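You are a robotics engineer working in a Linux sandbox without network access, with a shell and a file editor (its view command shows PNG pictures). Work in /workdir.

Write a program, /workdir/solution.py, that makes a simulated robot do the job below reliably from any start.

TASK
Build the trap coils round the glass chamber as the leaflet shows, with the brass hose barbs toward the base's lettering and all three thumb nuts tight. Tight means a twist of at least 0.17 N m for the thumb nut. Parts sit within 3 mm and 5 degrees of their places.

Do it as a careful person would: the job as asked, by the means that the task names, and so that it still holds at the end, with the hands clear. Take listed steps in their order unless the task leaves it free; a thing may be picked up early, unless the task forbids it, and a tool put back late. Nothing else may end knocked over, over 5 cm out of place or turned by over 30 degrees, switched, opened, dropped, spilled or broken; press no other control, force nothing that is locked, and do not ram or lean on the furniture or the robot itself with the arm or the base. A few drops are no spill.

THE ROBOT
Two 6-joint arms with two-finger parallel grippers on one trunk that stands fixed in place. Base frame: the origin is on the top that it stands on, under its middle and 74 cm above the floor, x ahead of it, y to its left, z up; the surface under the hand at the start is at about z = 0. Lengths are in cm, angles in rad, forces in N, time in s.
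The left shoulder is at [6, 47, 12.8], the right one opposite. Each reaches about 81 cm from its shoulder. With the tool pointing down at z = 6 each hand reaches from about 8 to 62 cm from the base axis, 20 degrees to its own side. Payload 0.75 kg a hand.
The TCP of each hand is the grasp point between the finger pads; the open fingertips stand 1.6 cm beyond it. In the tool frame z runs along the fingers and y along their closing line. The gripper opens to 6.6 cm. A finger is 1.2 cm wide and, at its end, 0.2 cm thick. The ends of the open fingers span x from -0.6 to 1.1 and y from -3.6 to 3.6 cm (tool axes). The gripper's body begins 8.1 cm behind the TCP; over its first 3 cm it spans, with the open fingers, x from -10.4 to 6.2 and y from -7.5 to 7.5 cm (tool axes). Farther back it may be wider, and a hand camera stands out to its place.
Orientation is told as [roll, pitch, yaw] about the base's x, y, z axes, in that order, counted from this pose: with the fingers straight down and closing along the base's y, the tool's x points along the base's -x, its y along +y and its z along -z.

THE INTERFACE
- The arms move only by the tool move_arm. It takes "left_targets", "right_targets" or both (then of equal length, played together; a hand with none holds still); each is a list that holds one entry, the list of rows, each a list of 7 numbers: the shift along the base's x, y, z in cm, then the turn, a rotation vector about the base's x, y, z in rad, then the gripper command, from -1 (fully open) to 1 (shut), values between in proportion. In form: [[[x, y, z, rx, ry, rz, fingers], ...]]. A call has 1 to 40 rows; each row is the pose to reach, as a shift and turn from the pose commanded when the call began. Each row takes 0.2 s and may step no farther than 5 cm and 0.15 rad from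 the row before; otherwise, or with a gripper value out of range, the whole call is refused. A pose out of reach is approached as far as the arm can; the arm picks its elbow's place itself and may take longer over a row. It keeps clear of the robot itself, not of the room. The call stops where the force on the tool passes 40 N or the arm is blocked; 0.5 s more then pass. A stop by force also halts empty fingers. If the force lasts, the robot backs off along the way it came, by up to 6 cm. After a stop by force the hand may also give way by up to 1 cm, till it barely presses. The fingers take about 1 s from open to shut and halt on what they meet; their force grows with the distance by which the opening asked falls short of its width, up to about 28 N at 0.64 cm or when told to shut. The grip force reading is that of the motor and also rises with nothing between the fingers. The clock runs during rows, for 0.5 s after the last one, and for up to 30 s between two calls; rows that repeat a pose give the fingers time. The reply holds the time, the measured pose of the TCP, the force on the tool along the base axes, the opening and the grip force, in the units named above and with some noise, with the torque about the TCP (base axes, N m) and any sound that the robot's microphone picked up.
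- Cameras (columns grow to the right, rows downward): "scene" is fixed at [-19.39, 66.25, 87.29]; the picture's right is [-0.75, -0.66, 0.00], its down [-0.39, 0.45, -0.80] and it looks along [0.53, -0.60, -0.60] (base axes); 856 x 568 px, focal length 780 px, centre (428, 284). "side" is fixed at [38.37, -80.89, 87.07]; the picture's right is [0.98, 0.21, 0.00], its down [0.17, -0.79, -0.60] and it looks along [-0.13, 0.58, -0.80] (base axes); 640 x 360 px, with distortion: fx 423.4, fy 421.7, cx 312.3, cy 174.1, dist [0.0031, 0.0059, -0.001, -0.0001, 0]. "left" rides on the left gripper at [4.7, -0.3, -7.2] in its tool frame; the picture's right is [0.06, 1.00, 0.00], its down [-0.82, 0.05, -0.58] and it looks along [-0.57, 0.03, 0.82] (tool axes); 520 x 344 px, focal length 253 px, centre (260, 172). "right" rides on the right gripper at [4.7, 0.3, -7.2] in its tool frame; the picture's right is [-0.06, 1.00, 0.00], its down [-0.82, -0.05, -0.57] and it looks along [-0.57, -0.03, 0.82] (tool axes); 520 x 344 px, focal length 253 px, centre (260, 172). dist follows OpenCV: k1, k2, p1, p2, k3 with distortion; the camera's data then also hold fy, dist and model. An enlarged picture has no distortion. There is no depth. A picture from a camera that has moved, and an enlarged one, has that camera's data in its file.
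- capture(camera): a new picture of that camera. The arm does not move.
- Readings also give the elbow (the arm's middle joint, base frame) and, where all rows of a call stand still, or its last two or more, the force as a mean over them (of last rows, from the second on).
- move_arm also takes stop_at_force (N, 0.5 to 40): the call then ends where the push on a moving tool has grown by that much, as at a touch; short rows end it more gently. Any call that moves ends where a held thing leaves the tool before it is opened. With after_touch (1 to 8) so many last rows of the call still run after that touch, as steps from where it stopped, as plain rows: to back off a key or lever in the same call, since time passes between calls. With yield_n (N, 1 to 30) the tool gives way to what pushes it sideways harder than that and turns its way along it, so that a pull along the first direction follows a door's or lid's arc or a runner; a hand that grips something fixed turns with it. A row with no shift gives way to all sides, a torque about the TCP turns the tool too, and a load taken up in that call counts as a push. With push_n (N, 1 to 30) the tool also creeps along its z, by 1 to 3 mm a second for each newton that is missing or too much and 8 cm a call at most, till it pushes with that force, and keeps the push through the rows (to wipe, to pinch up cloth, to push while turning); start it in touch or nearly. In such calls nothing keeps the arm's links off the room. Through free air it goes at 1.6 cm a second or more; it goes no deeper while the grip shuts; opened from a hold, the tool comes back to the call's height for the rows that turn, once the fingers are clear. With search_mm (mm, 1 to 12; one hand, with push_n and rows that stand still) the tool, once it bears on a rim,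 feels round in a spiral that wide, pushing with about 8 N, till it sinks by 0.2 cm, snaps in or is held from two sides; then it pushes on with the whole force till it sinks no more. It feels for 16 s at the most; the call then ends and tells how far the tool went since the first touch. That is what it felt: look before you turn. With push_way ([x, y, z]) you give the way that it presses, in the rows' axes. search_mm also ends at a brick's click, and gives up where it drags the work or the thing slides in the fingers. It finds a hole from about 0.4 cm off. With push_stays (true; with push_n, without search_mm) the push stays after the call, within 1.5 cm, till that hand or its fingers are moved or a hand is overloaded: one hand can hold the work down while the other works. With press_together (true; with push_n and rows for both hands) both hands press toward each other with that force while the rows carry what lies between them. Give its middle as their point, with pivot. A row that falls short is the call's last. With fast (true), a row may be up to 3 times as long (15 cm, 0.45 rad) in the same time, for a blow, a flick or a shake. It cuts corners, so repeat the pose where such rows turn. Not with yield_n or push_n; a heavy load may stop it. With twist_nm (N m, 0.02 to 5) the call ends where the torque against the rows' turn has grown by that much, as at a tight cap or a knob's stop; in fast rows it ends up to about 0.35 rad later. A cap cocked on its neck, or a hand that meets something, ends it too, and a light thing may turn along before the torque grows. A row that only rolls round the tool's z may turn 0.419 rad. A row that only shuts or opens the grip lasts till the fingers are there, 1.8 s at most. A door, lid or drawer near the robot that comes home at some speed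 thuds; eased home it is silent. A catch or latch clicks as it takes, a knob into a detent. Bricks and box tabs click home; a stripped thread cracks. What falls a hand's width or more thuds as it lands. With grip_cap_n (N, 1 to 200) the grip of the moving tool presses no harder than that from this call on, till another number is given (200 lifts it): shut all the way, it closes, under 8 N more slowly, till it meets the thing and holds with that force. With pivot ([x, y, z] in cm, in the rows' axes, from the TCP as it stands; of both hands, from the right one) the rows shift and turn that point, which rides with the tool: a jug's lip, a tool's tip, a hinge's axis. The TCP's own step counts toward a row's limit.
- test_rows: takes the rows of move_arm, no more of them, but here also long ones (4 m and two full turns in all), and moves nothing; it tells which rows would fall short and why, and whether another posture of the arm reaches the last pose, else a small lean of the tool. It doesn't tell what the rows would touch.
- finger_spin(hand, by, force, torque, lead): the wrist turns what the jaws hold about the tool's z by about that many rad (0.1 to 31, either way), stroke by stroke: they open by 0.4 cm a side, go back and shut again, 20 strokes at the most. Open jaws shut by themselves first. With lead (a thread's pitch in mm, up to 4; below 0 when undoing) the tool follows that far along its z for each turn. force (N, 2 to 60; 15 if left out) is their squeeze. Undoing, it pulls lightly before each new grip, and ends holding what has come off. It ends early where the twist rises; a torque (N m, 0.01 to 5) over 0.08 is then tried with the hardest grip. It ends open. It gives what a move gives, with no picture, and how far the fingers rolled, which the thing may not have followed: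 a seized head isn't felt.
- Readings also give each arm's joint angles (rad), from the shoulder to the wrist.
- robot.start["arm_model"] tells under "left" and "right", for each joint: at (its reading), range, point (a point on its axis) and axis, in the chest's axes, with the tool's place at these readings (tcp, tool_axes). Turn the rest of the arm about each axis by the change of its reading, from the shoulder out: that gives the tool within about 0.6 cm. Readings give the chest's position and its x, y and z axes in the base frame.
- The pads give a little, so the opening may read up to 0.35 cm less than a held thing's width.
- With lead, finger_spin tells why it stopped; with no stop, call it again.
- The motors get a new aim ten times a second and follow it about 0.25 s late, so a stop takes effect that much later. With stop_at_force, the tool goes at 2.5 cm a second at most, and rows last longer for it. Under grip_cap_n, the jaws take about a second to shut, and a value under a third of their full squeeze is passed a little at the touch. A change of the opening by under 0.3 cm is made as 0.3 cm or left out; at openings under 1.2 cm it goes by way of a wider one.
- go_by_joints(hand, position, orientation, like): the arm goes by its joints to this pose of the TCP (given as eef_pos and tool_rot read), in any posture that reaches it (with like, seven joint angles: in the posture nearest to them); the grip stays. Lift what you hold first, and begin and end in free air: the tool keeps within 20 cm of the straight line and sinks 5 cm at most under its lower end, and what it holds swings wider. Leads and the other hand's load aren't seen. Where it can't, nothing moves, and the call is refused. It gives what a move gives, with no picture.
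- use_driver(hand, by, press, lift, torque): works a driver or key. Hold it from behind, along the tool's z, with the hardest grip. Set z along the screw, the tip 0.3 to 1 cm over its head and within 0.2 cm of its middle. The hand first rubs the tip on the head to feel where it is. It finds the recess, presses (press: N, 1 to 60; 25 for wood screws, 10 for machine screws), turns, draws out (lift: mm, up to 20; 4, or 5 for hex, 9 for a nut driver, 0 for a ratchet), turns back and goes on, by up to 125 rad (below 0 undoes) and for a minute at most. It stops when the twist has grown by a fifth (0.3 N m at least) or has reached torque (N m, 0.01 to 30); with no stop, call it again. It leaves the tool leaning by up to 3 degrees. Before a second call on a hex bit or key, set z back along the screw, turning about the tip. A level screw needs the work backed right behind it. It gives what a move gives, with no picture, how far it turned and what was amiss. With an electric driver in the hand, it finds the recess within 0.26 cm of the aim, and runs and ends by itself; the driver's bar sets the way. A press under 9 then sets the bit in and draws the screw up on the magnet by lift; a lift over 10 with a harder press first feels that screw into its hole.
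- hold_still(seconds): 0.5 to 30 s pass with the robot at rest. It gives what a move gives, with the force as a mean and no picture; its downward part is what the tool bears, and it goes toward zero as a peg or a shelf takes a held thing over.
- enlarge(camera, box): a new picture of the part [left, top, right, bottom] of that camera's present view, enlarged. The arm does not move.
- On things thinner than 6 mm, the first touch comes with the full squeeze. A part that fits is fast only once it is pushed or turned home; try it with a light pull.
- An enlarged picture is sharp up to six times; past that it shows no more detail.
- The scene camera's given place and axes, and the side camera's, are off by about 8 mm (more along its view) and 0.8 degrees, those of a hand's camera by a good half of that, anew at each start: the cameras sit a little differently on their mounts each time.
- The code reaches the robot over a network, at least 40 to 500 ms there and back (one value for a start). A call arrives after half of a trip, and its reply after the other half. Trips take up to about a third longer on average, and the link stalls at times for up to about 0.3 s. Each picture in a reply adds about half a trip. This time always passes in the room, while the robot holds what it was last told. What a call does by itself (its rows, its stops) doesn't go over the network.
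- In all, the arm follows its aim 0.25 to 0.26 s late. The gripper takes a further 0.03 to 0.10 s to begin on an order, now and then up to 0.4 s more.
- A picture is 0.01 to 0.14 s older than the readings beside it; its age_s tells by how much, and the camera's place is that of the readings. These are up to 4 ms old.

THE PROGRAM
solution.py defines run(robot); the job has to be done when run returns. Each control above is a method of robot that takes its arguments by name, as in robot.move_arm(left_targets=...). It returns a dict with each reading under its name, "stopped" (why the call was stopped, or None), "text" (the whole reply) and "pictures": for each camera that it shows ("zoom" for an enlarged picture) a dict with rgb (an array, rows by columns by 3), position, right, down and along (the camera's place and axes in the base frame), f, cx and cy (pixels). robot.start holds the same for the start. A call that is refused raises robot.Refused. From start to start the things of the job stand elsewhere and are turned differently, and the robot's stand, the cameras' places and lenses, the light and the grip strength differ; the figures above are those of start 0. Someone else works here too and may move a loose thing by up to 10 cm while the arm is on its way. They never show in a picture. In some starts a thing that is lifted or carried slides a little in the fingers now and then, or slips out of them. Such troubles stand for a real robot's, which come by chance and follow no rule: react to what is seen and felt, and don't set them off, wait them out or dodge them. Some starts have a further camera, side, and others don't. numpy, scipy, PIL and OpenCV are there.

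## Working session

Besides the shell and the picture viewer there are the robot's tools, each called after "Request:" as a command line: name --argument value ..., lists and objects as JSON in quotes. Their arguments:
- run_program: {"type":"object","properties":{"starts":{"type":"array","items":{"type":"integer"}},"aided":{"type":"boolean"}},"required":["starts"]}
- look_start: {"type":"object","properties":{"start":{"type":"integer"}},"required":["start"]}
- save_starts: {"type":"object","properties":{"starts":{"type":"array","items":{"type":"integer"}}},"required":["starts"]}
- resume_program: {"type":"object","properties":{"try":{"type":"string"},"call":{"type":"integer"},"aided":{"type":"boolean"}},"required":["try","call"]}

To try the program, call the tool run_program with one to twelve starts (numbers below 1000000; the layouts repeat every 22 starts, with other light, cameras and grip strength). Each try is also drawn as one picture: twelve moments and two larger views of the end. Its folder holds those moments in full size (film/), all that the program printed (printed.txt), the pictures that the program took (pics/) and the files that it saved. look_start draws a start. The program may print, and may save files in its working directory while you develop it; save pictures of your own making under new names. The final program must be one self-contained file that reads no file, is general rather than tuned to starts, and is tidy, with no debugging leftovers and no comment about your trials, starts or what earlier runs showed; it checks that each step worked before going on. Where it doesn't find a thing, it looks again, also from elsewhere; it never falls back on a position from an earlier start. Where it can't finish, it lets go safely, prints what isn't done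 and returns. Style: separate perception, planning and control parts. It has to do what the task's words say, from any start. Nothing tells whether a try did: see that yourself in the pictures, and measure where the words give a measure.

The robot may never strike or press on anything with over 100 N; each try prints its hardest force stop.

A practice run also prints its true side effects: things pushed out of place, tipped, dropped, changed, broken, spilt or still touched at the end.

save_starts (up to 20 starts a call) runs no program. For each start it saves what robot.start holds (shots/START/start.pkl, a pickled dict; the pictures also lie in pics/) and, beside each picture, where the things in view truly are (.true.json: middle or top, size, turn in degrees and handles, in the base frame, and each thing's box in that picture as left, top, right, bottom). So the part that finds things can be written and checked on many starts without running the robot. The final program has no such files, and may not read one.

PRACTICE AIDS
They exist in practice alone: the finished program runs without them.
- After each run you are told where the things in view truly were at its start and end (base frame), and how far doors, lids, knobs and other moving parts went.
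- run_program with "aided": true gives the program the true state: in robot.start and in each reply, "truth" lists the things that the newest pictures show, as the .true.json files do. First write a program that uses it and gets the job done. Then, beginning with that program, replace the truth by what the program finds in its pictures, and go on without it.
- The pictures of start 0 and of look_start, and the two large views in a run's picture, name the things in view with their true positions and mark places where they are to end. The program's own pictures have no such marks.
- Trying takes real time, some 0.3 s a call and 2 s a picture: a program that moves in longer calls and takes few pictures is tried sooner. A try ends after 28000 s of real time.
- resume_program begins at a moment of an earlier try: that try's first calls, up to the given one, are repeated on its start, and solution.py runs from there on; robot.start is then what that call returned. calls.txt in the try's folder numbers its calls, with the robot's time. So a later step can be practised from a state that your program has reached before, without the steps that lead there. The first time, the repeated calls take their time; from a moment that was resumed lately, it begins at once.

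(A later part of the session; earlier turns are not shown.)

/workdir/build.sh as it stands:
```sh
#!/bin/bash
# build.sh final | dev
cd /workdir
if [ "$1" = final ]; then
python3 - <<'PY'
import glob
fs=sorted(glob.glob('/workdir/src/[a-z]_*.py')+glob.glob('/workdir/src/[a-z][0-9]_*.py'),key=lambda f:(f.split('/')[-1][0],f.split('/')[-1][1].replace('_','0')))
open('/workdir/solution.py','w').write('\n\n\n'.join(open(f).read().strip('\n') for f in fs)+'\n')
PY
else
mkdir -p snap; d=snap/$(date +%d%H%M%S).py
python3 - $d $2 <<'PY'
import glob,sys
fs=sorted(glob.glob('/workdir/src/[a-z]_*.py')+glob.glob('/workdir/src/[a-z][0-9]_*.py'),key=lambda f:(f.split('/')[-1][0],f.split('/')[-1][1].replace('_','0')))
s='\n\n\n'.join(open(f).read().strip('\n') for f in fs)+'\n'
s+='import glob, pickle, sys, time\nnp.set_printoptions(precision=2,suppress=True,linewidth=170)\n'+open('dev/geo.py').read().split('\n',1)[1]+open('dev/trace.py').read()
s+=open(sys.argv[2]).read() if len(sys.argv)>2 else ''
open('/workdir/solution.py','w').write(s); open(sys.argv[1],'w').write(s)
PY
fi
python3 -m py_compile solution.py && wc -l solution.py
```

Request:
run_program --starts '[2,3,4,5,6,7,8,9,10,11,12,13]'

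```text
start 2: the program ran to its end; ended at 1715 s after 783 calls; force stops 0; side effects: none; picture: runs/021_start2/film.png
truly, at the start (base frame, cm): cooling plate middle [25.0, -1.8, 0.5], turned -81.0 degrees; magnet coil middle [43.2, -0.8, 0.9], turned 84.0 degrees; cooling plate middle [13.4, -27.2, 0.5], turned 83.0 degrees; magnet coil middle [43.4, -44.5, 0.9], turned 130.0 degrees; glass trap chamber middle [31.3, -41.3, 3.5], turned -11.0 degrees; spacer middle [40.3, 8.3, 1.8], turned 62.0 degrees; spacer middle [50.0, -13.0, 1.8], turned 148.0 degrees; spacer middle [49.3, 10.6, 1.8], turned 107.0 degrees; thumb nut middle [33.9, -30.0, 0.7], turned 124.0 degrees; thumb nut middle [47.3, -24.7, 0.7], turned 133.0 degrees; thumb nut middle [24.5, -44.0, 0.7], turned -158.0 degrees; heater sleeve middle [35.8, 47.8, 2.9], turned -90.0 degrees; narrow shield tube middle [45.8, 50.3, 4.5], turned -90.0 degrees; wide shield lid middle [28.8, 57.3, 0.8], turned -90.0 degrees; vapour cell middle [27.3, 22.8, 2.5], turned -90.0 degrees; copper solenoid middle [36.8, 21.8, 3.8], turned -90.0 degrees
truly, at the end (base frame, cm): cooling plate middle [34.8, -18.7, 1.5], turned -90.0 degrees; magnet coil middle [34.3, -17.9, 8.3], turned 30.0 degrees; cooling plate middle [34.8, -18.8, 9.7], turned -90.0 degrees; magnet coil middle [34.3, -19.6, 2.9], turned 150.0 degrees; glass trap chamber middle [34.8, -18.8, 4.5], turned 33.0 degrees; spacer middle [40.0, -18.7, 5.6], turned 62.0 degrees; spacer middle [32.3, -14.2, 5.6], turned 15.0 degrees; spacer middle [32.3, -23.3, 5.6], turned 122.0 degrees; thumb nut middle [32.2, -14.2, 10.8], turned -153.0 degrees; thumb nut middle [32.2, -23.2, 10.8], turned -113.0 degrees; thumb nut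 middle [40.0, -18.7, 10.8], turned -127.0 degrees; heater sleeve middle [35.8, 47.8, 2.9], turned -90.0 degrees; narrow shield tube middle [45.8, 50.3, 4.5], turned -90.0 degrees; swab tube middle [31.3, -66.0, 4.9], turned -90.0 degrees; wide shield lid middle [28.8, 57.3, 0.8], turned -90.0 degrees; lens brush middle [23.8, -66.0, 5.2], turned -90.0 degrees
upper cooling plate: the cooling plate is no longer where it was
thumb nut 1: twist 0.30 N m
thumb nut 2: twist 0.32 N m
thumb nut 3: twist 0.32 N m
The stack is built and its three nuts are tight.

start 3: the program ran to its end; ended at 1404 s after 769 calls; force stops 0; side effects: none; picture: runs/021_start3/film.png
truly, at the start (base frame, cm): cooling plate middle [12.9, -13.3, 0.5], turned -53.0 degrees; magnet coil middle [42.3, -4.6, 0.9], turned -104.0 degrees; cooling plate middle [24.6, -37.3, 0.5], turned -80.0 degrees; magnet coil middle [45.0, -35.1, 0.9], turned -94.0 degrees; glass trap chamber middle [49.0, -51.0, 3.5], turned 60.0 degrees; spacer middle [29.2, 3.4, 1.8], turned 13.0 degrees; spacer middle [52.2, 6.1, 1.8], turned -154.0 degrees; spacer middle [37.2, 16.8, 1.8], turned -121.0 degrees; thumb nut middle [45.1, -26.3, 0.7], turned -87.0 degrees; thumb nut middle [34.8, -48.3, 0.7], turned 163.0 degrees; thumb nut middle [22.6, -48.5, 0.7], turned -170.0 degrees; narrow shield tube middle [45.8, 50.3, 4.5], turned -90.0 degrees; heater sleeve middle [35.8, 47.8, 2.9], turned -90.0 degrees; wide shield lid middle [28.8, 57.3, 0.8], turned -90.0 degrees; leaflet middle [62.2, 35.3, 13.3], turned -90.0 degrees; swab tube middle [31.3, -66.0, 4.9], turned -90.0 degrees
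truly, at the end (base frame, cm): cooling plate middle [34.9, -18.8, 1.5], turned -90.0 degrees; magnet coil middle [35.8, -18.8, 2.9], turned -90.0 degrees; cooling plate middle [34.8, -18.8, 9.7], turned -90.0 degrees; magnet coil middle [35.8, -18.8, 8.3], turned -90.0 degrees; glass trap chamber middle [34.8, -18.8, 4.5], turned -30.0 degrees; spacer middle [40.0, -18.8, 5.6], turned -2.0 degrees; spacer middle [32.2, -23.3, 5.6], turned -96.0 degrees; spacer middle [32.2, -14.3, 5.6], turned -93.0 degrees; thumb nut middle [32.2, -14.2, 10.8], turned 28.0 degrees; thumb nut middle [40.0, -18.7, 10.8], turned 129.0 degrees; thumb nut middle [32.2, -23.2, 10.8], turned -154.0 degrees; heater sleeve middle [35.8, 47.8, 2.9], turned -90.0 degrees; narrow shield tube middle [45.8, 50.3, 4.5], turned -90.0 degrees; wide shield lid middle [28.8, 57.3, 0.8], turned -90.0 degrees; swab tube middle [31.3, -66.0, 4.9], turned -90.0 degrees; lens brush middle [23.8, -66.0, 5.2], turned -90.0 degrees
thumb nut 1: twist 0.30 N m
thumb nut 2: twist 0.29 N m
thumb nut 3: twist 0.29 N m
The stack is built and its three nuts are tight.

start 4: the program ran to its end; ended at 1277 s after 719 calls; force stops 0; side effects: none; picture: runs/021_start4/film.png
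truly, at the start (base frame, cm): cooling plate middle [29.3, -2.3, 0.5], turned -90.0 degrees; magnet coil middle [43.7, -3.6, 0.9], turned -22.0 degrees; cooling plate middle [23.2, -32.5, 0.5], turned -110.0 degrees; magnet coil middle [43.9, -39.2, 0.9], turned 4.0 degrees; glass trap chamber middle [30.2, -47.2, 3.5], turned 172.0 degrees; spacer middle [13.7, -4.8, 1.8], turned 151.0 degrees; spacer middle [29.6, 8.1, 1.8], turned -135.0 degrees; spacer middle [20.5, 3.0, 1.8], turned 123.0 degrees; thumb nut middle [20.3, -18.0, 0.7], turned 13.0 degrees; thumb nut middle [19.8, -48.0, 0.7], turned -65.0 degrees; thumb nut middle [37.0, -30.0, 0.7], turned -164.0 degrees; heater sleeve middle [35.8, 47.8, 2.9], turned -90.0 degrees; narrow shield tube middle [45.8, 50.3, 4.5], turned -90.0 degrees; wide shield lid middle [28.8, 57.2, 0.8], turned -90.0 degrees; vapour cell middle [27.3, 22.8, 2.5], turned -90.0 degrees; copper solenoid middle [36.8, 21.8, 3.8], turned -90.0 degrees
truly, at the end (base frame, cm): cooling plate middle [34.8, -18.8, 1.5], turned -90.0 degrees; magnet coil middle [34.4, -17.9, 2.9], turned 30.0 degrees; cooling plate middle [34.8, -18.8, 9.7], turned -90.0 degrees; magnet coil middle [34.3, -17.9, 8.3], turned 30.0 degrees; glass trap chamber middle [34.8, -18.8, 4.5], turned 158.0 degrees; spacer middle [32.2, -14.3, 5.6], turned 156.0 degrees; spacer middle [32.2, -23.3, 5.6], turned -155.0 degrees; spacer middle [40.0, -18.7, 5.6], turned 96.0 degrees; thumb nut middle [40.0, -18.8, 10.8], turned -14.0 degrees; thumb nut middle [32.2, -23.3, 10.8], turned -33.0 degrees; thumb nut middle [32.2, -14.2, 10.8], turned -145.0 degrees; heater sleeve middle [35.8, 47.8, 2.9], turned -90.0 degrees; narrow shield tube middle [45.8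, 50.3, 4.5], turned -90.0 degrees; wide shield lid middle [28.8, 57.2, 0.8], turned -90.0 degrees; swab tube middle [31.3, -66.0, 4.9], turned -90.0 degrees; lens brush middle [23.8, -66.0, 5.2], turned -90.0 degrees
thumb nut 1: the thumb nut is no longer where it was
thumb nut 1: twist 0.22 N m
thumb nut 2: twist 0.23 N m
thumb nut 3: twist 0.22 N m
The stack is built and its three nuts are tight.

start 5: the program ran to its end; ended at 1543 s after 705 calls; force stops 0; side effects: none; picture: runs/021_start5/film.png
truly, at the start (base frame, cm): cooling plate middle [19.5, -2.6, 0.5], turned -134.0 degrees; magnet coil middle [39.7, -3.3, 0.9], turned 70.0 degrees; cooling plate middle [23.3, -42.6, 0.5], turned 178.0 degrees; magnet coil middle [39.4, -39.8, 0.9], turned -91.0 degrees; glass trap chamber middle [25.1, -29.9, 3.5], turned 11.0 degrees; spacer middle [24.4, -13.9, 1.8], turned -83.0 degrees; spacer middle [30.1, 3.5, 1.8], turned 10.0 degrees; spacer middle [10.8, 8.5, 1.8], turned 71.0 degrees; thumb nut middle [14.2, -26.8, 0.7], turned -156.0 degrees; thumb nut middle [48.1, -16.9, 0.7], turned -92.0 degrees; thumb nut middle [50.0, -44.9, 0.7], turned -3.0 degrees; narrow shield tube middle [45.8, 50.3, 4.5], turned -90.0 degrees; heater sleeve middle [35.8, 47.8, 2.9], turned -90.0 degrees; leaflet middle [62.2, 35.3, 13.3], turned -90.0 degrees; copper solenoid middle [36.8, 21.8, 3.8], turned -90.0 degrees; swab tube middle [31.3, -66.0, 4.9], turned -90.0 degrees
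truly, at the end (base frame, cm): cooling plate middle [34.9, -18.7, 1.5], turned -90.0 degrees; magnet coil middle [34.3, -19.6, 8.3], turned 150.0 degrees; cooling plate middle [34.9, -18.7, 9.7], turned -90.0 degrees; magnet coil middle [35.7, -18.8, 2.9], turned -90.0 degrees; glass trap chamber middle [34.8, -18.7, 4.5], turned 26.0 degrees; spacer middle [40.1, -18.7, 5.6], turned -158.0 degrees; spacer middle [32.2, -23.3, 5.6], turned -5.0 degrees; spacer middle [32.2, -14.2, 5.6], turned 23.0 degrees; thumb nut middle [40.0, -18.7, 10.8], turned 168.0 degrees; thumb nut middle [32.2, -23.2, 10.8], turned -155.0 degrees; thumb nut middle [32.2, -14.2, 10.8], turned -168.0 degrees; narrow shield tube middle [45.8, 50.3, 4.5], turned -90.0 degrees; heater sleeve middle [35.8, 47.8, 2.9], turned -90.0 degrees; leaflet middle [62.2, 35.3, 13.3], turned -90.0 degrees; swab tube middle [31.3, -66.0, 4.9], turned -90.0 degrees; lens brush middle [23.8, -66.0, 5.2], turned -90.0 degrees
lower coil: the coil is no longer where it was
thumb nut 1: twist 0.29 N m
thumb nut 2: twist 0.29 N m
thumb nut 3: twist 0.29 N m
The stack is built and its three nuts are tight.

start 6: the program ran to its end; ended at 1415 s after 699 calls; force stops 0; side effects: none; picture: runs/021_start6/film.png
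truly, at the start (base frame, cm): cooling plate middle [16.5, -3.5, 0.5], turned -102.0 degrees; magnet coil middle [40.8, 0.3, 0.9], turned -8.0 degrees; cooling plate middle [15.1, -23.8, 0.5], turned -115.0 degrees; magnet coil middle [43.6, -32.9, 0.9], turned 98.0 degrees; glass trap chamber middle [27.3, -32.8, 3.5], turned 66.0 degrees; spacer middle [36.6, 9.5, 1.8], turned -67.0 degrees; spacer middle [45.9, 9.9, 1.8], turned -130.0 degrees; spacer middle [47.6, -13.4, 1.8], turned -24.0 degrees; thumb nut middle [29.0, -44.0, 0.7], turned -136.0 degrees; thumb nut middle [19.5, -48.0, 0.7], turned -34.0 degrees; thumb nut middle [56.5, -49.8, 0.7], turned 24.0 degrees; narrow shield tube middle [45.8, 50.3, 4.5], turned -90.0 degrees; heater sleeve middle [35.8, 47.8, 2.9], turned -90.0 degrees; swab tube middle [31.3, -66.0, 4.9], turned -90.0 degrees; dropper bottle middle [38.3, -66.0, 4.5], turned -90.0 degrees; wide shield lid middle [28.8, 57.3, 0.8], turned -90.0 degrees
truly, at the end (base frame, cm): cooling plate middle [34.8, -18.7, 1.5], turned -90.0 degrees; magnet coil middle [34.3, -17.9, 2.9], turned 30.0 degrees; cooling plate middle [34.8, -18.7, 9.7], turned 150.0 degrees; magnet coil middle [35.7, -18.8, 8.3], turned -90.0 degrees; glass trap chamber middle [34.8, -18.7, 4.5], turned 96.0 degrees; spacer middle [40.0, -18.8, 5.6], turned -81.0 degrees; spacer middle [32.2, -23.2, 5.6], turned -162.0 degrees; spacer middle [32.2, -14.2, 5.6], turned -158.0 degrees; thumb nut middle [40.0, -18.7, 10.8], turned -141.0 degrees; thumb nut middle [32.2, -14.2, 10.8], turned -6.0 degrees; thumb nut middle [32.2, -23.2, 10.8], turned 65.0 degrees; narrow shield tube middle [45.8, 50.3, 4.5], turned -90.0 degrees; heater sleeve middle [35.8,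 47.8, 2.9], turned -90.0 degrees; wide shield lid middle [28.8, 57.3, 0.8], turned -90.0 degrees; leaflet middle [62.2, 35.3, 13.3], turned -90.0 degrees; swab tube middle [31.3, -66.0, 4.9], turned -90.0 degrees
lower cooling plate: the cooling plate is no longer where it was
thumb nut 1: twist 0.34 N m
thumb nut 2: twist 0.31 N m
thumb nut 3: twist 0.32 N m
The stack is built and its three nuts are tight.

start 7: the program ran to its end; ended at 1437 s after 698 calls; force stops 0; side effects: none; picture: runs/021_start7/film.png
truly, at the start (base frame, cm): cooling plate middle [21.3, 1.7, 0.5], turned 11.0 degrees; magnet coil middle [41.8, 3.4, 0.9], turned -89.0 degrees; cooling plate middle [28.7, -46.6, 0.5], turned 93.0 degrees; magnet coil middle [48.3, -53.1, 0.9], turned -173.0 degrees; glass trap chamber middle [34.7, -7.2, 3.5], turned -124.0 degrees; spacer middle [19.2, -12.4, 1.8], turned 37.0 degrees; spacer middle [11.4, 1.5, 1.8], turned -4.0 degrees; spacer middle [43.9, -6.3, 1.8], turned 78.0 degrees; thumb nut middle [34.4, -34.6, 0.7], turned 1.0 degrees; thumb nut middle [17.4, -23.6, 0.7], turned 161.0 degrees; thumb nut middle [27.4, -8.6, 0.7], turned 177.0 degrees; narrow shield tube middle [45.8, 50.3, 4.5], turned -90.0 degrees; heater sleeve middle [35.8, 47.8, 2.9], turned -90.0 degrees; wide shield lid middle [28.8, 57.3, 0.8], turned -90.0 degrees; leaflet middle [62.2, 35.3, 13.3], turned -90.0 degrees; copper solenoid middle [36.8, 21.8, 3.8], turned -90.0 degrees
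truly, at the end (base frame, cm): cooling plate middle [34.8, -18.8, 1.5], turned -90.0 degrees; magnet coil middle [35.8, -18.7, 2.9], turned -90.0 degrees; cooling plate middle [34.8, -18.7, 9.7], turned -90.0 degrees; magnet coil middle [35.8, -18.7, 8.3], turned -90.0 degrees; glass trap chamber middle [34.8, -18.7, 4.5], turned -126.0 degrees; spacer middle [40.1, -18.7, 5.6], turned 9.0 degrees; spacer middle [32.2, -23.3, 5.6], turned -5.0 degrees; spacer middle [32.2, -14.3, 5.6], turned -63.0 degrees; thumb nut middle [40.0, -18.7, 10.8], turned 11.0 degrees; thumb nut middle [32.2, -14.2, 10.8], turned 143.0 degrees; thumb nut middle [32.2, -23.2, 10.8], turned 85.0 degrees; narrow shield tube middle [45.8, 50.3, 4.5], turned -90.0 degrees; heater sleeve middle [35.8, 47.8, 2.9], turned -90.0 degrees; wide shield lid middle [28.8, 57.3, 0.8], turned -90.0 degrees; leaflet middle [62.2, 35.3, 13.3], turned -90.0 degrees; swab tube middle [31.3, -66.0, 4.9], turned -90.0 degrees
thumb nut 1: twist 0.27 N m
thumb nut 2: twist 0.30 N m
thumb nut 3: twist 0.28 N m
The stack is built and its three nuts are tight.

start 8: the program ran to its end; ended at 1618 s after 797 calls; force stops 0; side effects: none; picture: runs/021_start8/film.png
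truly, at the start (base frame, cm): cooling plate middle [19.1, -8.1, 0.5], turned -67.0 degrees; magnet coil middle [42.0, -1.7, 0.9], turned 135.0 degrees; cooling plate middle [23.3, -32.7, 0.5], turned 7.0 degrees; magnet coil middle [45.4, -33.3, 0.9], turned -86.0 degrees; glass trap chamber middle [61.3, -46.2, 3.5], turned 136.0 degrees; spacer middle [24.8, 7.1, 1.8], turned 73.0 degrees; spacer middle [28.4, 7.4, 1.8], turned 14.0 degrees; spacer middle [48.6, 11.8, 1.8], turned -157.0 degrees; thumb nut middle [34.3, -48.4, 0.7], turned 30.0 degrees; thumb nut middle [45.6, -44.1, 0.7], turned -65.0 degrees; thumb nut middle [45.4, -13.3, 0.7], turned -105.0 degrees; heater sleeve middle [35.8, 47.8, 2.9], turned -90.0 degrees; narrow shield tube middle [45.8, 50.3, 4.5], turned -90.0 degrees; wide shield lid middle [28.8, 57.3, 0.8], turned -90.0 degrees; vapour cell middle [27.3, 22.8, 2.5], turned -90.0 degrees; copper solenoid middle [36.8, 21.8, 3.8], turned -90.0 degrees
truly, at the end (base frame, cm): cooling plate middle [34.8, -18.7, 1.5], turned -90.0 degrees; magnet coil middle [34.3, -19.6, 2.9], turned 150.0 degrees; cooling plate middle [34.8, -18.8, 9.7], turned -90.0 degrees; magnet coil middle [35.7, -18.8, 8.3], turned -90.0 degrees; glass trap chamber middle [34.8, -18.7, 4.5], turned -76.0 degrees; spacer middle [40.0, -18.7, 5.6], turned 71.0 degrees; spacer middle [32.2, -14.2, 5.6], turned -14.0 degrees; spacer middle [32.2, -23.3, 5.6], turned -136.0 degrees; thumb nut middle [32.2, -14.2, 10.8], turned -64.0 degrees; thumb nut middle [40.0, -18.7, 10.8], turned -46.0 degrees; thumb nut middle [32.2, -23.2, 10.8], turned 132.0 degrees; heater sleeve middle [35.8, 47.8, 2.9], turned -90.0 degrees; narrow shield tube middle [45.8, 50.3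, 4.5], turned -90.0 degrees; swab tube middle [31.3, -66.0, 4.9], turned -90.0 degrees; wide shield lid middle [28.8, 57.3, 0.8], turned -90.0 degrees; lens brush middle [23.8, -66.0, 5.2], turned -90.0 degrees
lower cooling plate: stopped in row 8 (right hand): the held thing left the tool; the commanded pose is now the measured one
upper cooling plate: stopped in row 8 (right hand): the held thing left the tool; the commanded pose is now the measured one
thumb nut 1: twist 0.31 N m
thumb nut 2: twist 0.33 N m
thumb nut 3: twist 0.31 N m
The stack is built and its three nuts are tight.

start 9: the program ran to its end; ended at 1425 s after 799 calls; force stops 0; side effects: none; picture: runs/021_start9/film.png
truly, at the start (base frame, cm): cooling plate middle [17.8, 4.7, 0.5], turned 84.0 degrees; magnet coil middle [43.9, 2.8, 0.9], turned -75.0 degrees; cooling plate middle [17.9, -31.8, 0.5], turned 59.0 degrees; magnet coil middle [38.5, -54.6, 0.9], turned -160.0 degrees; glass trap chamber middle [41.3, -32.9, 3.5], turned 70.0 degrees; spacer middle [30.9, -8.1, 1.8], turned 179.0 degrees; spacer middle [38.6, -8.6, 1.8], turned 114.0 degrees; spacer middle [21.5, -16.3, 1.8], turned -71.0 degrees; thumb nut middle [34.6, -31.3, 0.7], turned -83.0 degrees; thumb nut middle [38.0, -41.2, 0.7], turned -82.0 degrees; thumb nut middle [42.6, -41.2, 0.7], turned -94.0 degrees; heater sleeve middle [35.8, 47.8, 2.9], turned -90.0 degrees; narrow shield tube middle [45.8, 50.3, 4.5], turned -90.0 degrees; wide shield lid middle [28.8, 57.2, 0.8], turned -90.0 degrees; vapour cell middle [27.3, 22.8, 2.5], turned -90.0 degrees; copper solenoid middle [36.8, 21.8, 3.8], turned -90.0 degrees
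truly, at the end (base frame, cm): cooling plate middle [34.9, -18.7, 9.7], turned -90.0 degrees; magnet coil middle [35.7, -18.7, 2.9], turned -90.0 degrees; cooling plate middle [34.8, -18.7, 1.5], turned -90.0 degrees; magnet coil middle [34.3, -19.6, 8.3], turned 150.0 degrees; glass trap chamber middle [34.8, -18.7, 4.5], turned 70.0 degrees; spacer middle [40.0, -18.7, 5.6], turned 162.0 degrees; spacer middle [32.2, -23.3, 5.6], turned 114.0 degrees; spacer middle [32.3, -14.2, 5.6], turned -85.0 degrees; thumb nut middle [32.2, -23.3, 10.8], turned -10.0 degrees; thumb nut middle [40.0, -18.7, 10.8], turned -57.0 degrees; thumb nut middle [32.2, -14.2, 10.8], turned -81.0 degrees; heater sleeve middle [35.8, 47.8, 2.9], turned -90.0 degrees; narrow shield tube middle [45.8, 50.3, 4.5], turned -90.0 degrees; wide shield lid middle [28.8, 57.2, 0.8], turned -90.0 degrees; swab tube middle [31.3, -66.0, 4.9], turned -90.0 degrees; lens brush middle [23.8, -66.0, 5.2], turned -90.0 degrees
lower coil: the coil is no longer where it was
thumb nut 1: twist 0.30 N m
thumb nut 2: twist 0.32 N m
thumb nut 3: twist 0.30 N m
The stack is built and its three nuts are tight.

start 10: the program ran to its end; ended at 1986 s after 905 calls; force stops 0; side effects: none; picture: runs/021_start10/film.png
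truly, at the start (base frame, cm): cooling plate middle [22.9, 2.0, 0.5], turned -104.0 degrees; magnet coil middle [40.0, -4.3, 0.9], turned 79.0 degrees; cooling plate middle [17.5, -23.1, 0.5], turned -107.0 degrees; magnet coil middle [40.3, -31.0, 0.9], turned 9.0 degrees; glass trap chamber middle [46.5, -20.3, 3.5], turned -100.0 degrees; spacer middle [57.6, 7.4, 1.8], turned -53.0 degrees; spacer middle [44.1, 9.2, 1.8], turned -106.0 degrees; spacer middle [35.6, 6.3, 1.8], turned 106.0 degrees; thumb nut middle [40.8, -48.6, 0.7], turned -107.0 degrees; thumb nut middle [35.5, -45.1, 0.7], turned 23.0 degrees; thumb nut middle [47.2, -41.9, 0.7], turned -129.0 degrees; narrow shield tube middle [45.8, 50.3, 4.5], turned -90.0 degrees; heater sleeve middle [35.8, 47.8, 2.9], turned -90.0 degrees; swab tube middle [31.3, -66.0, 4.9], turned -90.0 degrees; wide shield lid middle [28.8, 57.3, 0.8], turned -90.0 degrees; leaflet middle [62.2, 35.3, 13.3], turned -90.0 degrees
truly, at the end (base frame, cm): cooling plate middle [34.8, -18.8, 9.7], turned -90.0 degrees; magnet coil middle [34.3, -19.6, 2.9], turned 150.0 degrees; cooling plate middle [34.9, -18.7, 1.5], turned -90.0 degrees; magnet coil middle [34.3, -19.6, 8.3], turned 150.0 degrees; glass trap chamber middle [34.8, -18.7, 4.5], turned 80.0 degrees; spacer middle [32.2, -23.2, 5.6], turned 126.0 degrees; spacer middle [32.2, -14.2, 5.6], turned -100.0 degrees; spacer middle [40.0, -18.8, 5.6], turned 92.0 degrees; thumb nut middle [32.2, -14.2, 10.8], turned -144.0 degrees; thumb nut middle [40.0, -18.7, 10.8], turned 61.0 degrees; thumb nut middle [32.2, -23.2, 10.8], turned 47.0 degrees; heater sleeve middle [35.8, 47.8, 2.9], turned -90.0 degrees; narrow shield tube middle [45.8, 50.3, 4.5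], turned -90.0 degrees; wide shield lid middle [28.8, 57.3, 0.8], turned -90.0 degrees; swab tube middle [31.3, -66.0, 4.9], turned -90.0 degrees; lens brush middle [23.8, -66.0, 5.2], turned -90.0 degrees
lower cooling plate: stopped in row 10 (right hand): the held thing left the tool; the commanded pose is now the measured one
lower cooling plate: stopped in row 9 (right hand): the held thing left the tool; the commanded pose is now the measured one
upper coil: the coil does not sit in the fingers as it should
upper coil: the coil does not sit in the fingers as it should
upper coil: the coil does not sit in the fingers as it should
thumb nut 1: twist 0.33 N m
thumb nut 2: twist 0.29 N m
thumb nut 3: twist 0.31 N m
The stack is built and its three nuts are tight.

start 11: the program ran to its end; ended at 1431 s after 743 calls; force stops 0; side effects: none; picture: runs/021_start11/film.png
truly, at the start (base frame, cm): cooling plate middle [25.0, 1.9, 0.5], turned -45.0 degrees; magnet coil middle [15.7, -14.8, 0.9], turned -156.0 degrees; cooling plate middle [16.9, -32.4, 0.5], turned -52.0 degrees; magnet coil middle [39.4, -55.0, 0.9], turned 146.0 degrees; glass trap chamber middle [46.3, -8.7, 3.5], turned 64.0 degrees; spacer middle [36.5, -4.6, 1.8], turned 129.0 degrees; spacer middle [39.5, -10.0, 1.8], turned 137.0 degrees; spacer middle [48.1, -18.5, 1.8], turned -97.0 degrees; thumb nut middle [46.7, -29.6, 0.7], turned 110.0 degrees; thumb nut middle [47.7, -35.0, 0.7], turned -65.0 degrees; thumb nut middle [39.3, -35.9, 0.7], turned 49.0 degrees; narrow shield tube middle [45.8, 50.3, 4.5], turned -90.0 degrees; heater sleeve middle [35.8, 47.8, 2.9], turned -90.0 degrees; wide shield lid middle [28.8, 57.2, 0.8], turned -90.0 degrees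; leaflet middle [62.2, 35.3, 13.3], turned -90.0 degrees; swab tube middle [31.3, -66.0, 4.9], turned -90.0 degrees
truly, at the end (base frame, cm): cooling plate middle [34.8, -18.8, 1.5], turned -90.0 degrees; magnet coil middle [34.3, -19.6, 2.9], turned 150.0 degrees; cooling plate middle [34.8, -18.7, 9.7], turned -90.0 degrees; magnet coil middle [34.3, -19.6, 8.3], turned 150.0 degrees; glass trap chamber middle [34.8, -18.8, 4.5], turned -117.0 degrees; spacer middle [32.2, -14.2, 5.6], turned 114.0 degrees; spacer middle [40.1, -18.7, 5.6], turned 138.0 degrees; spacer middle [32.2, -23.2, 5.6], turned 158.0 degrees; thumb nut middle [32.2, -23.3, 10.8], turned -100.0 degrees; thumb nut middle [32.2, -14.2, 10.8], turned 170.0 degrees; thumb nut middle [40.0, -18.8, 10.8], turned 16.0 degrees; narrow shield tube middle [45.8, 50.3, 4.5], turned -90.0 degrees; heater sleeve middle [35.8, 47.8, 2.9], turned -90.0 degrees; wide shield lid middle [28.8, 57.2, 0.8], turned -90.0 degrees; leaflet middle [62.2, 35.3, 13.3], turned -90.0 degrees; swab tube middle [31.3, -66.0, 4.9], turned -90.0 degrees
thumb nut 2: the thumb nut is no longer where it was
thumb nut 1: twist 0.29 N m
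thumb nut 2: twist 0.29 N m
thumb nut 3: twist 0.29 N m
The stack is built and its three nuts are tight.

start 12: the program ran to its end; ended at 1585 s after 786 calls; force stops 0; side effects: none; picture: runs/021_start12/film.png
truly, at the start (base frame, cm): cooling plate middle [29.3, -2.2, 0.5], turned -90.0 degrees; magnet coil middle [43.1, -1.6, 0.9], turned -87.0 degrees; cooling plate middle [17.7, -22.6, 0.5], turned -156.0 degrees; magnet coil middle [45.2, -44.8, 0.9], turned 175.0 degrees; glass trap chamber middle [48.3, -18.1, 3.5], turned -135.0 degrees; spacer middle [9.7, -4.2, 1.8], turned -165.0 degrees; spacer middle [18.2, 10.6, 1.8], turned 12.0 degrees; spacer middle [38.0, 16.0, 1.8], turned 139.0 degrees; thumb nut middle [24.7, -38.9, 0.7], turned -105.0 degrees; thumb nut middle [20.8, -45.2, 0.7], turned -14.0 degrees; thumb nut middle [57.9, -43.2, 0.7], turned 20.0 degrees; heater sleeve middle [35.8, 47.8, 2.9], turned -90.0 degrees; narrow shield tube middle [45.8, 50.3, 4.5], turned -90.0 degrees; wide shield lid middle [28.8, 57.3, 0.8], turned -90.0 degrees; vapour cell middle [27.3, 22.8, 2.5], turned -90.0 degrees; copper solenoid middle [36.8, 21.8, 3.8], turned -90.0 degrees
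truly, at the end (base frame, cm): cooling plate middle [34.8, -18.8, 1.5], turned -90.0 degrees; magnet coil middle [35.8, -18.8, 2.9], turned -90.0 degrees; cooling plate middle [34.9, -18.8, 9.7], turned -90.0 degrees; magnet coil middle [34.3, -19.6, 8.3], turned 150.0 degrees; glass trap chamber middle [34.8, -18.7, 4.5], turned 45.0 degrees; spacer middle [32.2, -14.2, 5.6], turned -135.0 degrees; spacer middle [40.0, -18.8, 5.6], turned -21.0 degrees; spacer middle [32.3, -23.2, 5.6], turned 156.0 degrees; thumb nut middle [40.0, -18.7, 10.8], turned -96.0 degrees; thumb nut middle [32.2, -14.2, 10.8], turned 25.0 degrees; thumb nut middle [32.2, -23.2, 10.8], turned 113.0 degrees; heater sleeve middle [35.8, 47.8, 2.9], turned -90.0 degrees; narrow shield tube middle [45.8, 50.3, 4.5], turned -90.0 degrees; wide shield lid middle [28.8, 57.3, 0.8], turned -90.0 degrees; swab tube middle [31.3, -66.0, 4.9], turned -90.0 degrees; lens brush middle [23.8, -66.0, 5.2], turned -90.0 degrees
thumb nut 3: the thumb nut is no longer where it was
thumb nut 1: twist 0.30 N m
thumb nut 2: twist 0.32 N m
thumb nut 3: twist 0.30 N m
The stack is built and its three nuts are tight.

start 13: the program ran to its end; ended at 1311 s after 718 calls; force stops 0; side effects: none; picture: runs/021_start13/film.png
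truly, at the start (base frame, cm): cooling plate middle [24.4, -5.6, 0.5], turned -128.0 degrees; magnet coil middle [44.0, 6.4, 0.9], turned -93.0 degrees; cooling plate middle [22.2, -53.5, 0.5], turned 104.0 degrees; magnet coil middle [43.6, -35.7, 0.9], turned -81.0 degrees; glass trap chamber middle [33.4, -29.8, 3.5], turned -121.0 degrees; spacer middle [35.4, 3.7, 1.8], turned -89.0 degrees; spacer middle [14.9, 6.1, 1.8], turned 81.0 degrees; spacer middle [18.3, -18.9, 1.8], turned 168.0 degrees; thumb nut middle [33.9, -35.5, 0.7], turned 152.0 degrees; thumb nut middle [22.6, -43.7, 0.7], turned -13.0 degrees; thumb nut middle [23.9, -31.9, 0.7], turned 155.0 degrees; heater sleeve middle [35.8, 47.8, 2.9], turned -90.0 degrees; narrow shield tube middle [45.8, 50.3, 4.5], turned -90.0 degrees; wide shield lid middle [28.8, 57.2, 0.8], turned -90.0 degrees; vapour cell middle [27.3, 22.8, 2.5], turned -90.0 degrees; copper solenoid middle [36.8, 21.8, 3.8], turned -90.0 degrees
truly, at the end (base frame, cm): cooling plate middle [34.8, -18.8, 1.5], turned -90.0 degrees; magnet coil middle [35.8, -18.8, 8.3], turned -90.0 degrees; cooling plate middle [34.9, -18.7, 9.7], turned -90.0 degrees; magnet coil middle [35.8, -18.7, 2.9], turned -90.0 degrees; glass trap chamber middle [34.8, -18.7, 4.5], turned -107.0 degrees; spacer middle [32.2, -23.3, 5.6], turned -108.0 degrees; spacer middle [40.1, -18.7, 5.6], turned 69.0 degrees; spacer middle [32.2, -14.3, 5.6], turned 158.0 degrees; thumb nut middle [40.0, -18.7, 10.8], turned -170.0 degrees; thumb nut middle [32.2, -23.3, 10.8], turned -4.0 degrees; thumb nut middle [32.2, -14.2, 10.8], turned 177.0 degrees; heater sleeve middle [35.8, 47.8, 2.9], turned -90.0 degrees; narrow shield tube middle [45.8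, 50.3, 4.5], turned -90.0 degrees; wide shield lid middle [28.8, 57.2, 0.8], turned -90.0 degrees; swab tube middle [31.3, -66.0, 4.9], turned -90.0 degrees; lens brush middle [23.8, -66.0, 5.2], turned -90.0 degrees
upper cooling plate: stopped in row 8 (right hand): the held thing left the tool; the commanded pose is now the measured one
thumb nut 1: twist 0.33 N m
thumb nut 2: twist 0.29 N m
thumb nut 3: twist 0.31 N m
The stack is built and its three nuts are tight.
```

```bash
cd /workdir; cp -r src snap/src_021; ./build.sh final; for s in 8 10 13; do echo == $s; grep -n -B4 -A7 "STOP.*held thing" runs/021_start$s/out.txt | grep -v "BACK_OFF\|LOOK_R\|CK" | cut -c1-190; done
```

```text
1853 solution.py
== 8
19-[170]   held 0.89 269 [-0.09  0.   -0.03] [0.   0.01 0.01] at [-0.06 -0.08 13.31] tilt 0.2 w 1.82 d4
20-[170]   sight 0.93 35 [-0.01  0.01  0.01] [-0.01  0.02 -0.01] tip [-0.01  0.02 -0.01]
21-[178]   push miss [ 0.86 -0.72 -0.26] [-0.06 -0.03 -0.03] F [1.4, 1.4, 0.0]
22-[178]   held 0.88 270 [ 0.16 -0.08 -0.04] [ 0.  0. -0.] at [ 0.07  0.03 11.13] tilt 0.9 w 1.82 d5
23:[181]   STOP stopped in row 8 (right hand): the held thing left the tool; the commanded pose is now the [ 2.07 -2.22 10.79] [0.0, 0.7, 2.4]
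24-[181] PRINT lower cooling plate: stopped in row 8 (right hand): the held thing left the tool; the commanded pose is now the measured one
27-[188]   travel short [ 0.08 -1.57 -0.35] [-0.14  0.32 -0.9 ] clock: 187.5 left_eef_pos: [30.01, 47.03, 32.38] left_tool_rot: [-0.002, 0.021, 0.004] left_contact_force: [0.0, -0.1, -0.3] l
28-[194]   stacked 0.83 404 [-0.01  0.03 -0.  ] z 1.00 tilt 0.3 d6
30-[194] TAKE right coil [ 7.91 17.72] cost 0.65 lean -12 part in tool [ 0.41 -3.15  2.35] q [55. 58. 46. -0. 64. -1.] end [0.   0.   2.15]
--
140-[728] TAKE right cooling plate [-11.53 -13.96] cost 0.13 lean 0 part in tool [ 0.25 -3.15  2.  ] q [ 47.   2. 134.  -1.  44. -20.] end [0.   0.   9.25]
141-[735]   locate 0.94 368 [-11.5  -13.96   0.01] moved [ 0.03 -0.  ] -0.0 d50
142-[740]   locate 0.94 329 [-11.5  -13.95   0.03] moved [-0.    0.01] -0.0 d51
143:[750]   STOP stopped in row 8 (right hand): the held thing left the tool; the commanded pose is now the [-14.3  -12.39   6.1 ] [-1.2, 1.3, -0.1]
144-[750] PRINT upper cooling plate: stopped in row 8 (right hand): the held thing left the tool; the commanded pose is now the measured one
147-[763]   stacked 0.32 351 [-0.04 -0.03  0.09] z 9.29 tilt 0.5 d52
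149-[828] MAP coo0.90[-12. -14.] thu0.87[ -0. -30.] thu0.87[11.  5.] thu0.86[ 11. -25.]
150-[828] TAKE right cooling plate [-11.86 -13.93] cost 0.13 lean 0 part in tool [ 0.25 -3.15  2.  ] q [ 48.   1. 134.  -1.  44. -21.] end [0.   0.   9.25]
== 10
14-[143] TAKE right cooling plate [-17.36  -4.32] cost 1.69 lean -12 part in tool [ 0.35 -3.15  2.05] q [ 67.  17. 115. -12.  55. 134.] end [0.   0.   1.75]
15-[160]   locate 0.93 329 [-17.37  -4.29   0.07] moved [-0.01  0.03] -0.1 d1
16-[164]   locate 0.89 307 [-17.34  -4.33   0.03] moved [ 0.02 -0.04] -0.0 d2
17:[174]   STOP stopped in row 10 (right hand): the held thing left the tool; the commanded pose is now th [-14.77  -2.59   5.96] [1.3, 1.2, 0.6]
18-[174] PRINT lower cooling plate: stopped in row 10 (right hand): the held thing left the tool; the commanded pose is now the measured one
21-[187]   stacked 0.20 406 [-0.03  0.01  0.27] z 1.27 tilt 0.2 d3
23-[256] MAP thu0.91[  1. -26.] coi0.90[ 6. 14.] coo0.89[-16.  -4.] spa0.87[ 1. 25.] thu0.87[  6. -30.] thu0.86[ 12. -23.] coi0.85[  6. -13.] spa0.84[ 9. 28.] coo0.83[-12.  21.] spa0.73[23. 
24-[256] TAKE right cooling plate [-16.25  -4.04] cost 1.69 lean -12 part in tool [ 0.35 -3.15  2.05] q [ 65.  18. 114. -12.  55. 132.] end [0.   0.   1.75]
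25-[268]   locate 0.94 322 [-16.24  -4.02   0.07] moved [0.02 0.02] -0.1 d4
26-[273]   locate 0.89 309 [-16.25  -3.99   0.03] moved [-0.02  0.02] 0.0 d5
27:[284]   STOP stopped in row 9 (right hand): the held thing left the tool; the commanded pose is now the [-13.58  -2.22   6.05] [1.0, 2.3, 0.2]
28-[284] PRINT lower cooling plate: stopped in row 9 (right hand): the held thing left the tool; the commanded pose is now the measured one
31-[298]   stacked 0.20 406 [-0.03  0.02  0.01] z 1.01 tilt 0.2 d6
33-[367] MAP thu0.90[  6. -30.] thu0.89[  1. -26.] coo0.88[-15.  -4.] coi0.87[  6. -13.] thu0.85[ 12. -23.] coi0.84[ 6. 14.] coo0.83[-12.  21.] spa0.79[ 9. 28.] spa0.76[ 1. 25.] spa0.67[23. 
34-[367] TAKE right cooling plate [-15.08  -4.02] cost 1.68 lean -12 part in tool [0.35 3.15 2.05] q [ 56.   3. 133.  -8.  32.  26.] end [0.   0.   1.75]
== 13
115-[470] TAKE right cooling plate [-12.54 -34.73] cost 3.93 lean 24 part in tool [ 0.04 -3.15  2.08] q [  1.   5. 135. -13.  61. -22.] end [0.   0.   9.25]
116-[476]   locate 0.93 325 [-12.55 -34.76   0.1 ] moved [-0.   -0.03] -0.1 d43
117-[480]   locate 0.94 276 [-12.55 -34.76   0.07] moved [-0.  0.] -0.0 d44
118:[489]   STOP stopped in row 8 (right hand): the held thing left the tool; the commanded pose is now the [-13.4  -31.44   5.9 ] [0.9, 0.0, -0.1]
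119-[489] PRINT upper cooling plate: stopped in row 8 (right hand): the held thing left the tool; the commanded pose is now the measured one
122-[501]   stacked 0.28 332 [-0.02 -0.02  0.13] z 9.33 tilt 1.7 d45
124-[561] MAP coo0.90[-13. -35.] thu0.88[-12. -25.] thu0.87[ -1. -17.] thu0.86[-11. -13.]
125-[561] TAKE right cooling plate [-12.91 -34.51] cost 3.52 lean 24 part in tool [ 0.04 -3.15  2.08] q [  2.   5. 136. -12.  61. -20.] end [0.   0.   9.25]
```

```bash
cd /workdir; grep -n "MAP\|TAKE right cool" -A0 runs/021_start6/out.txt | cut -c1-230; grep -A12 "TAKE right cool" runs/021_start6/out.txt | tail -14 | cut -c1-170; grep -B6 -A1 "does not sit" runs/021_start10/out.txt | cut -c1-170
```

```text
4:[77] MAP coo0.89[-20.  -5.] coo0.83[-18.  15.] thu0.81[ -6. -25.] spa0.81[11. 29.] coi0.80[ 6. 18.] thu0.78[ 22. -31.] coi0.78[ 10. -14.] spa0.76[13.  5.] thu0.75[-15. -29.] spa0.68[ 2. 28.] gla0.61[ -8. -14.]
--
12:[140] MAP spa0.96[13.  5.] coo0.90[-20.  -5.] thu0.89[ -6. -25.] thu0.88[-15. -29.] coi0.87[ 10. -14.] spa0.86[11. 29.] coi0.84[ 6. 18.] coo0.84[-18.  15.] thu0.83[ 22. -31.] spa0.76[ 2. 28.] gla0.65[ -8. -14.]
--
14:[140] TAKE right cooling plate [-18.3   15.28] cost 1.57 lean -12 part in tool [0.35 3.15 2.05] q [ 79.  30.  96. -13.  46.  57.] end [0.   0.   1.75]
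--
22:[243] MAP spa0.92[13.  5.] coo0.88[-21.   7.] coi0.88[ 6. 18.] coo0.88[-20.  -5.] thu0.87[ -6. -25.] spa0.87[ 2. 28.] coi0.83[ 10. -14.] spa0.82[11. 29.] thu0.81[ 22. -31.] thu0.80[-15. -29.] gla0.66[ -8. -14.]
23:[243] TAKE right cooling plate [-21.29   7.21] cost 1.57 lean -12 part in tool [0.35 3.15 2.05] q [ 81.  17. 116. -15.  40.  61.] end [0.   0.   1.75]
--
124:[638] TAKE right cooling plate [-19.7   -5.02] cost 0.11 lean 0 part in tool [0.25 3.15 2.  ] q [ 66.  11. 123.  -0.  46. -59.] end [0.   0.   9.25]
--
[638] TAKE right cooling plate [-19.7   -5.02] cost 0.11 lean 0 part in tool [0.25 3.15 2.  ] q [ 66.  11. 123.  -0.  46. -59.] end [0.   0.   9.25]
[645]   locate 0.94 330 [-19.7   -5.03   0.06] moved [ 0.   -0.01] -0.0 d46
[649]   locate 0.94 306 [-19.72  -5.03   0.06] moved [-0.02  0.  ] -0.0 d47
[662]   held 0.85 229 [0.76 0.21 0.69] [-0.07 -0.11  0.04] at [-19.59  -4.93   4.1 ] tilt 0.5 w 1.93 d48
[662] ENTER right
[669]   held 0.89 224 [-0.23  0.06 -0.08] [0. 0. 0.] at [-0.19  0.05 13.23] tilt 0.4 w 1.93 d49
[669]   sight 0.97 28 [-0.   -0.    0.01] [ 0.01 -0.01  0.01] tip [ 0.01 -0.01  0.01]
[678]   push miss [-0.13  0.64 -0.01] [ 0.02 -0.   -0.02] F [0.1, 0.3, -2.2]
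[678]   held 0.85 226 [-0.04  0.07  0.03] [0. 0. 0.] at [-0.02  0.02 11.14] tilt 0.6 w 1.93 d50
[682]   slide miss [-0.16  0.05 -0.01] [-0.06 -0.05 -0.05] F [0.8, -0.2, -1.9]
[687]   stacked 0.84 282 [0.06 0.02 0.04] z 9.24 tilt 0.1 d51
[687] CK 355 thumb nut 1
[687] TAKE right thumb nut [ -5.82 -25.26] cost 0.14 lean 0 part in tool [0.2 0.  1.9] q [  8.   4. 132.   0.  44.   7.] end [ 5.2  0.  10.7]
[944] TAKE right coil [  5.64 -13.21] cost 0.10 lean 0 part in tool [0.25 3.15 2.3 ] q [ 25.  22. 107.   0.  51. 137.] end [0.   0.   7.55]
[955]   locate 0.79 346 [  5.69 -13.26   0.  ] moved [ 0.05 -0.05] -0.1 d48
[962]   locate 0.75 308 [  5.67 -13.26   0.04] moved [-0.03  0.  ] -0.0 d49
[973]   held 0.77 237 [-0.13  0.24  0.47] [0.08 0.07 0.04] at [  5.44 -13.37   3.64] tilt 0.6 w 1.96 d50
[973] ENTER right
[981]   held 0.44 221 [-2.06  0.54  0.73] [ 0.09 -0.13 -0.43] at [-0.08 -0.05 12.74] tilt 2.0 w 1.92 d51
[981] PRINT upper coil: the coil does not sit in the fingers as it should
[981] BACK_OFF left
[981] BACK_OFF right
[985] SET_DOWN right
[990]   held 0.46 225 [-2.14  1.41  0.89] [ 0.06 -0.1  -0.48] at [-22.05   2.     1.5 ] tilt 2.6 w 1.92 d52
[990] PRINT upper coil: the coil does not sit in the fingers as it should
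[990] BACK_OFF left
[990] BACK_OFF right
[990] SET_DOWN right
[995]   held 0.48 226 [-1.5   0.83  0.82] [ 0.08 -0.08 -0.51] at [-22.16   1.68   1.48] tilt 1.8 w 1.92 d53
[995] PRINT upper coil: the coil does not sit in the fingers as it should
[995] BACK_OFF left
```

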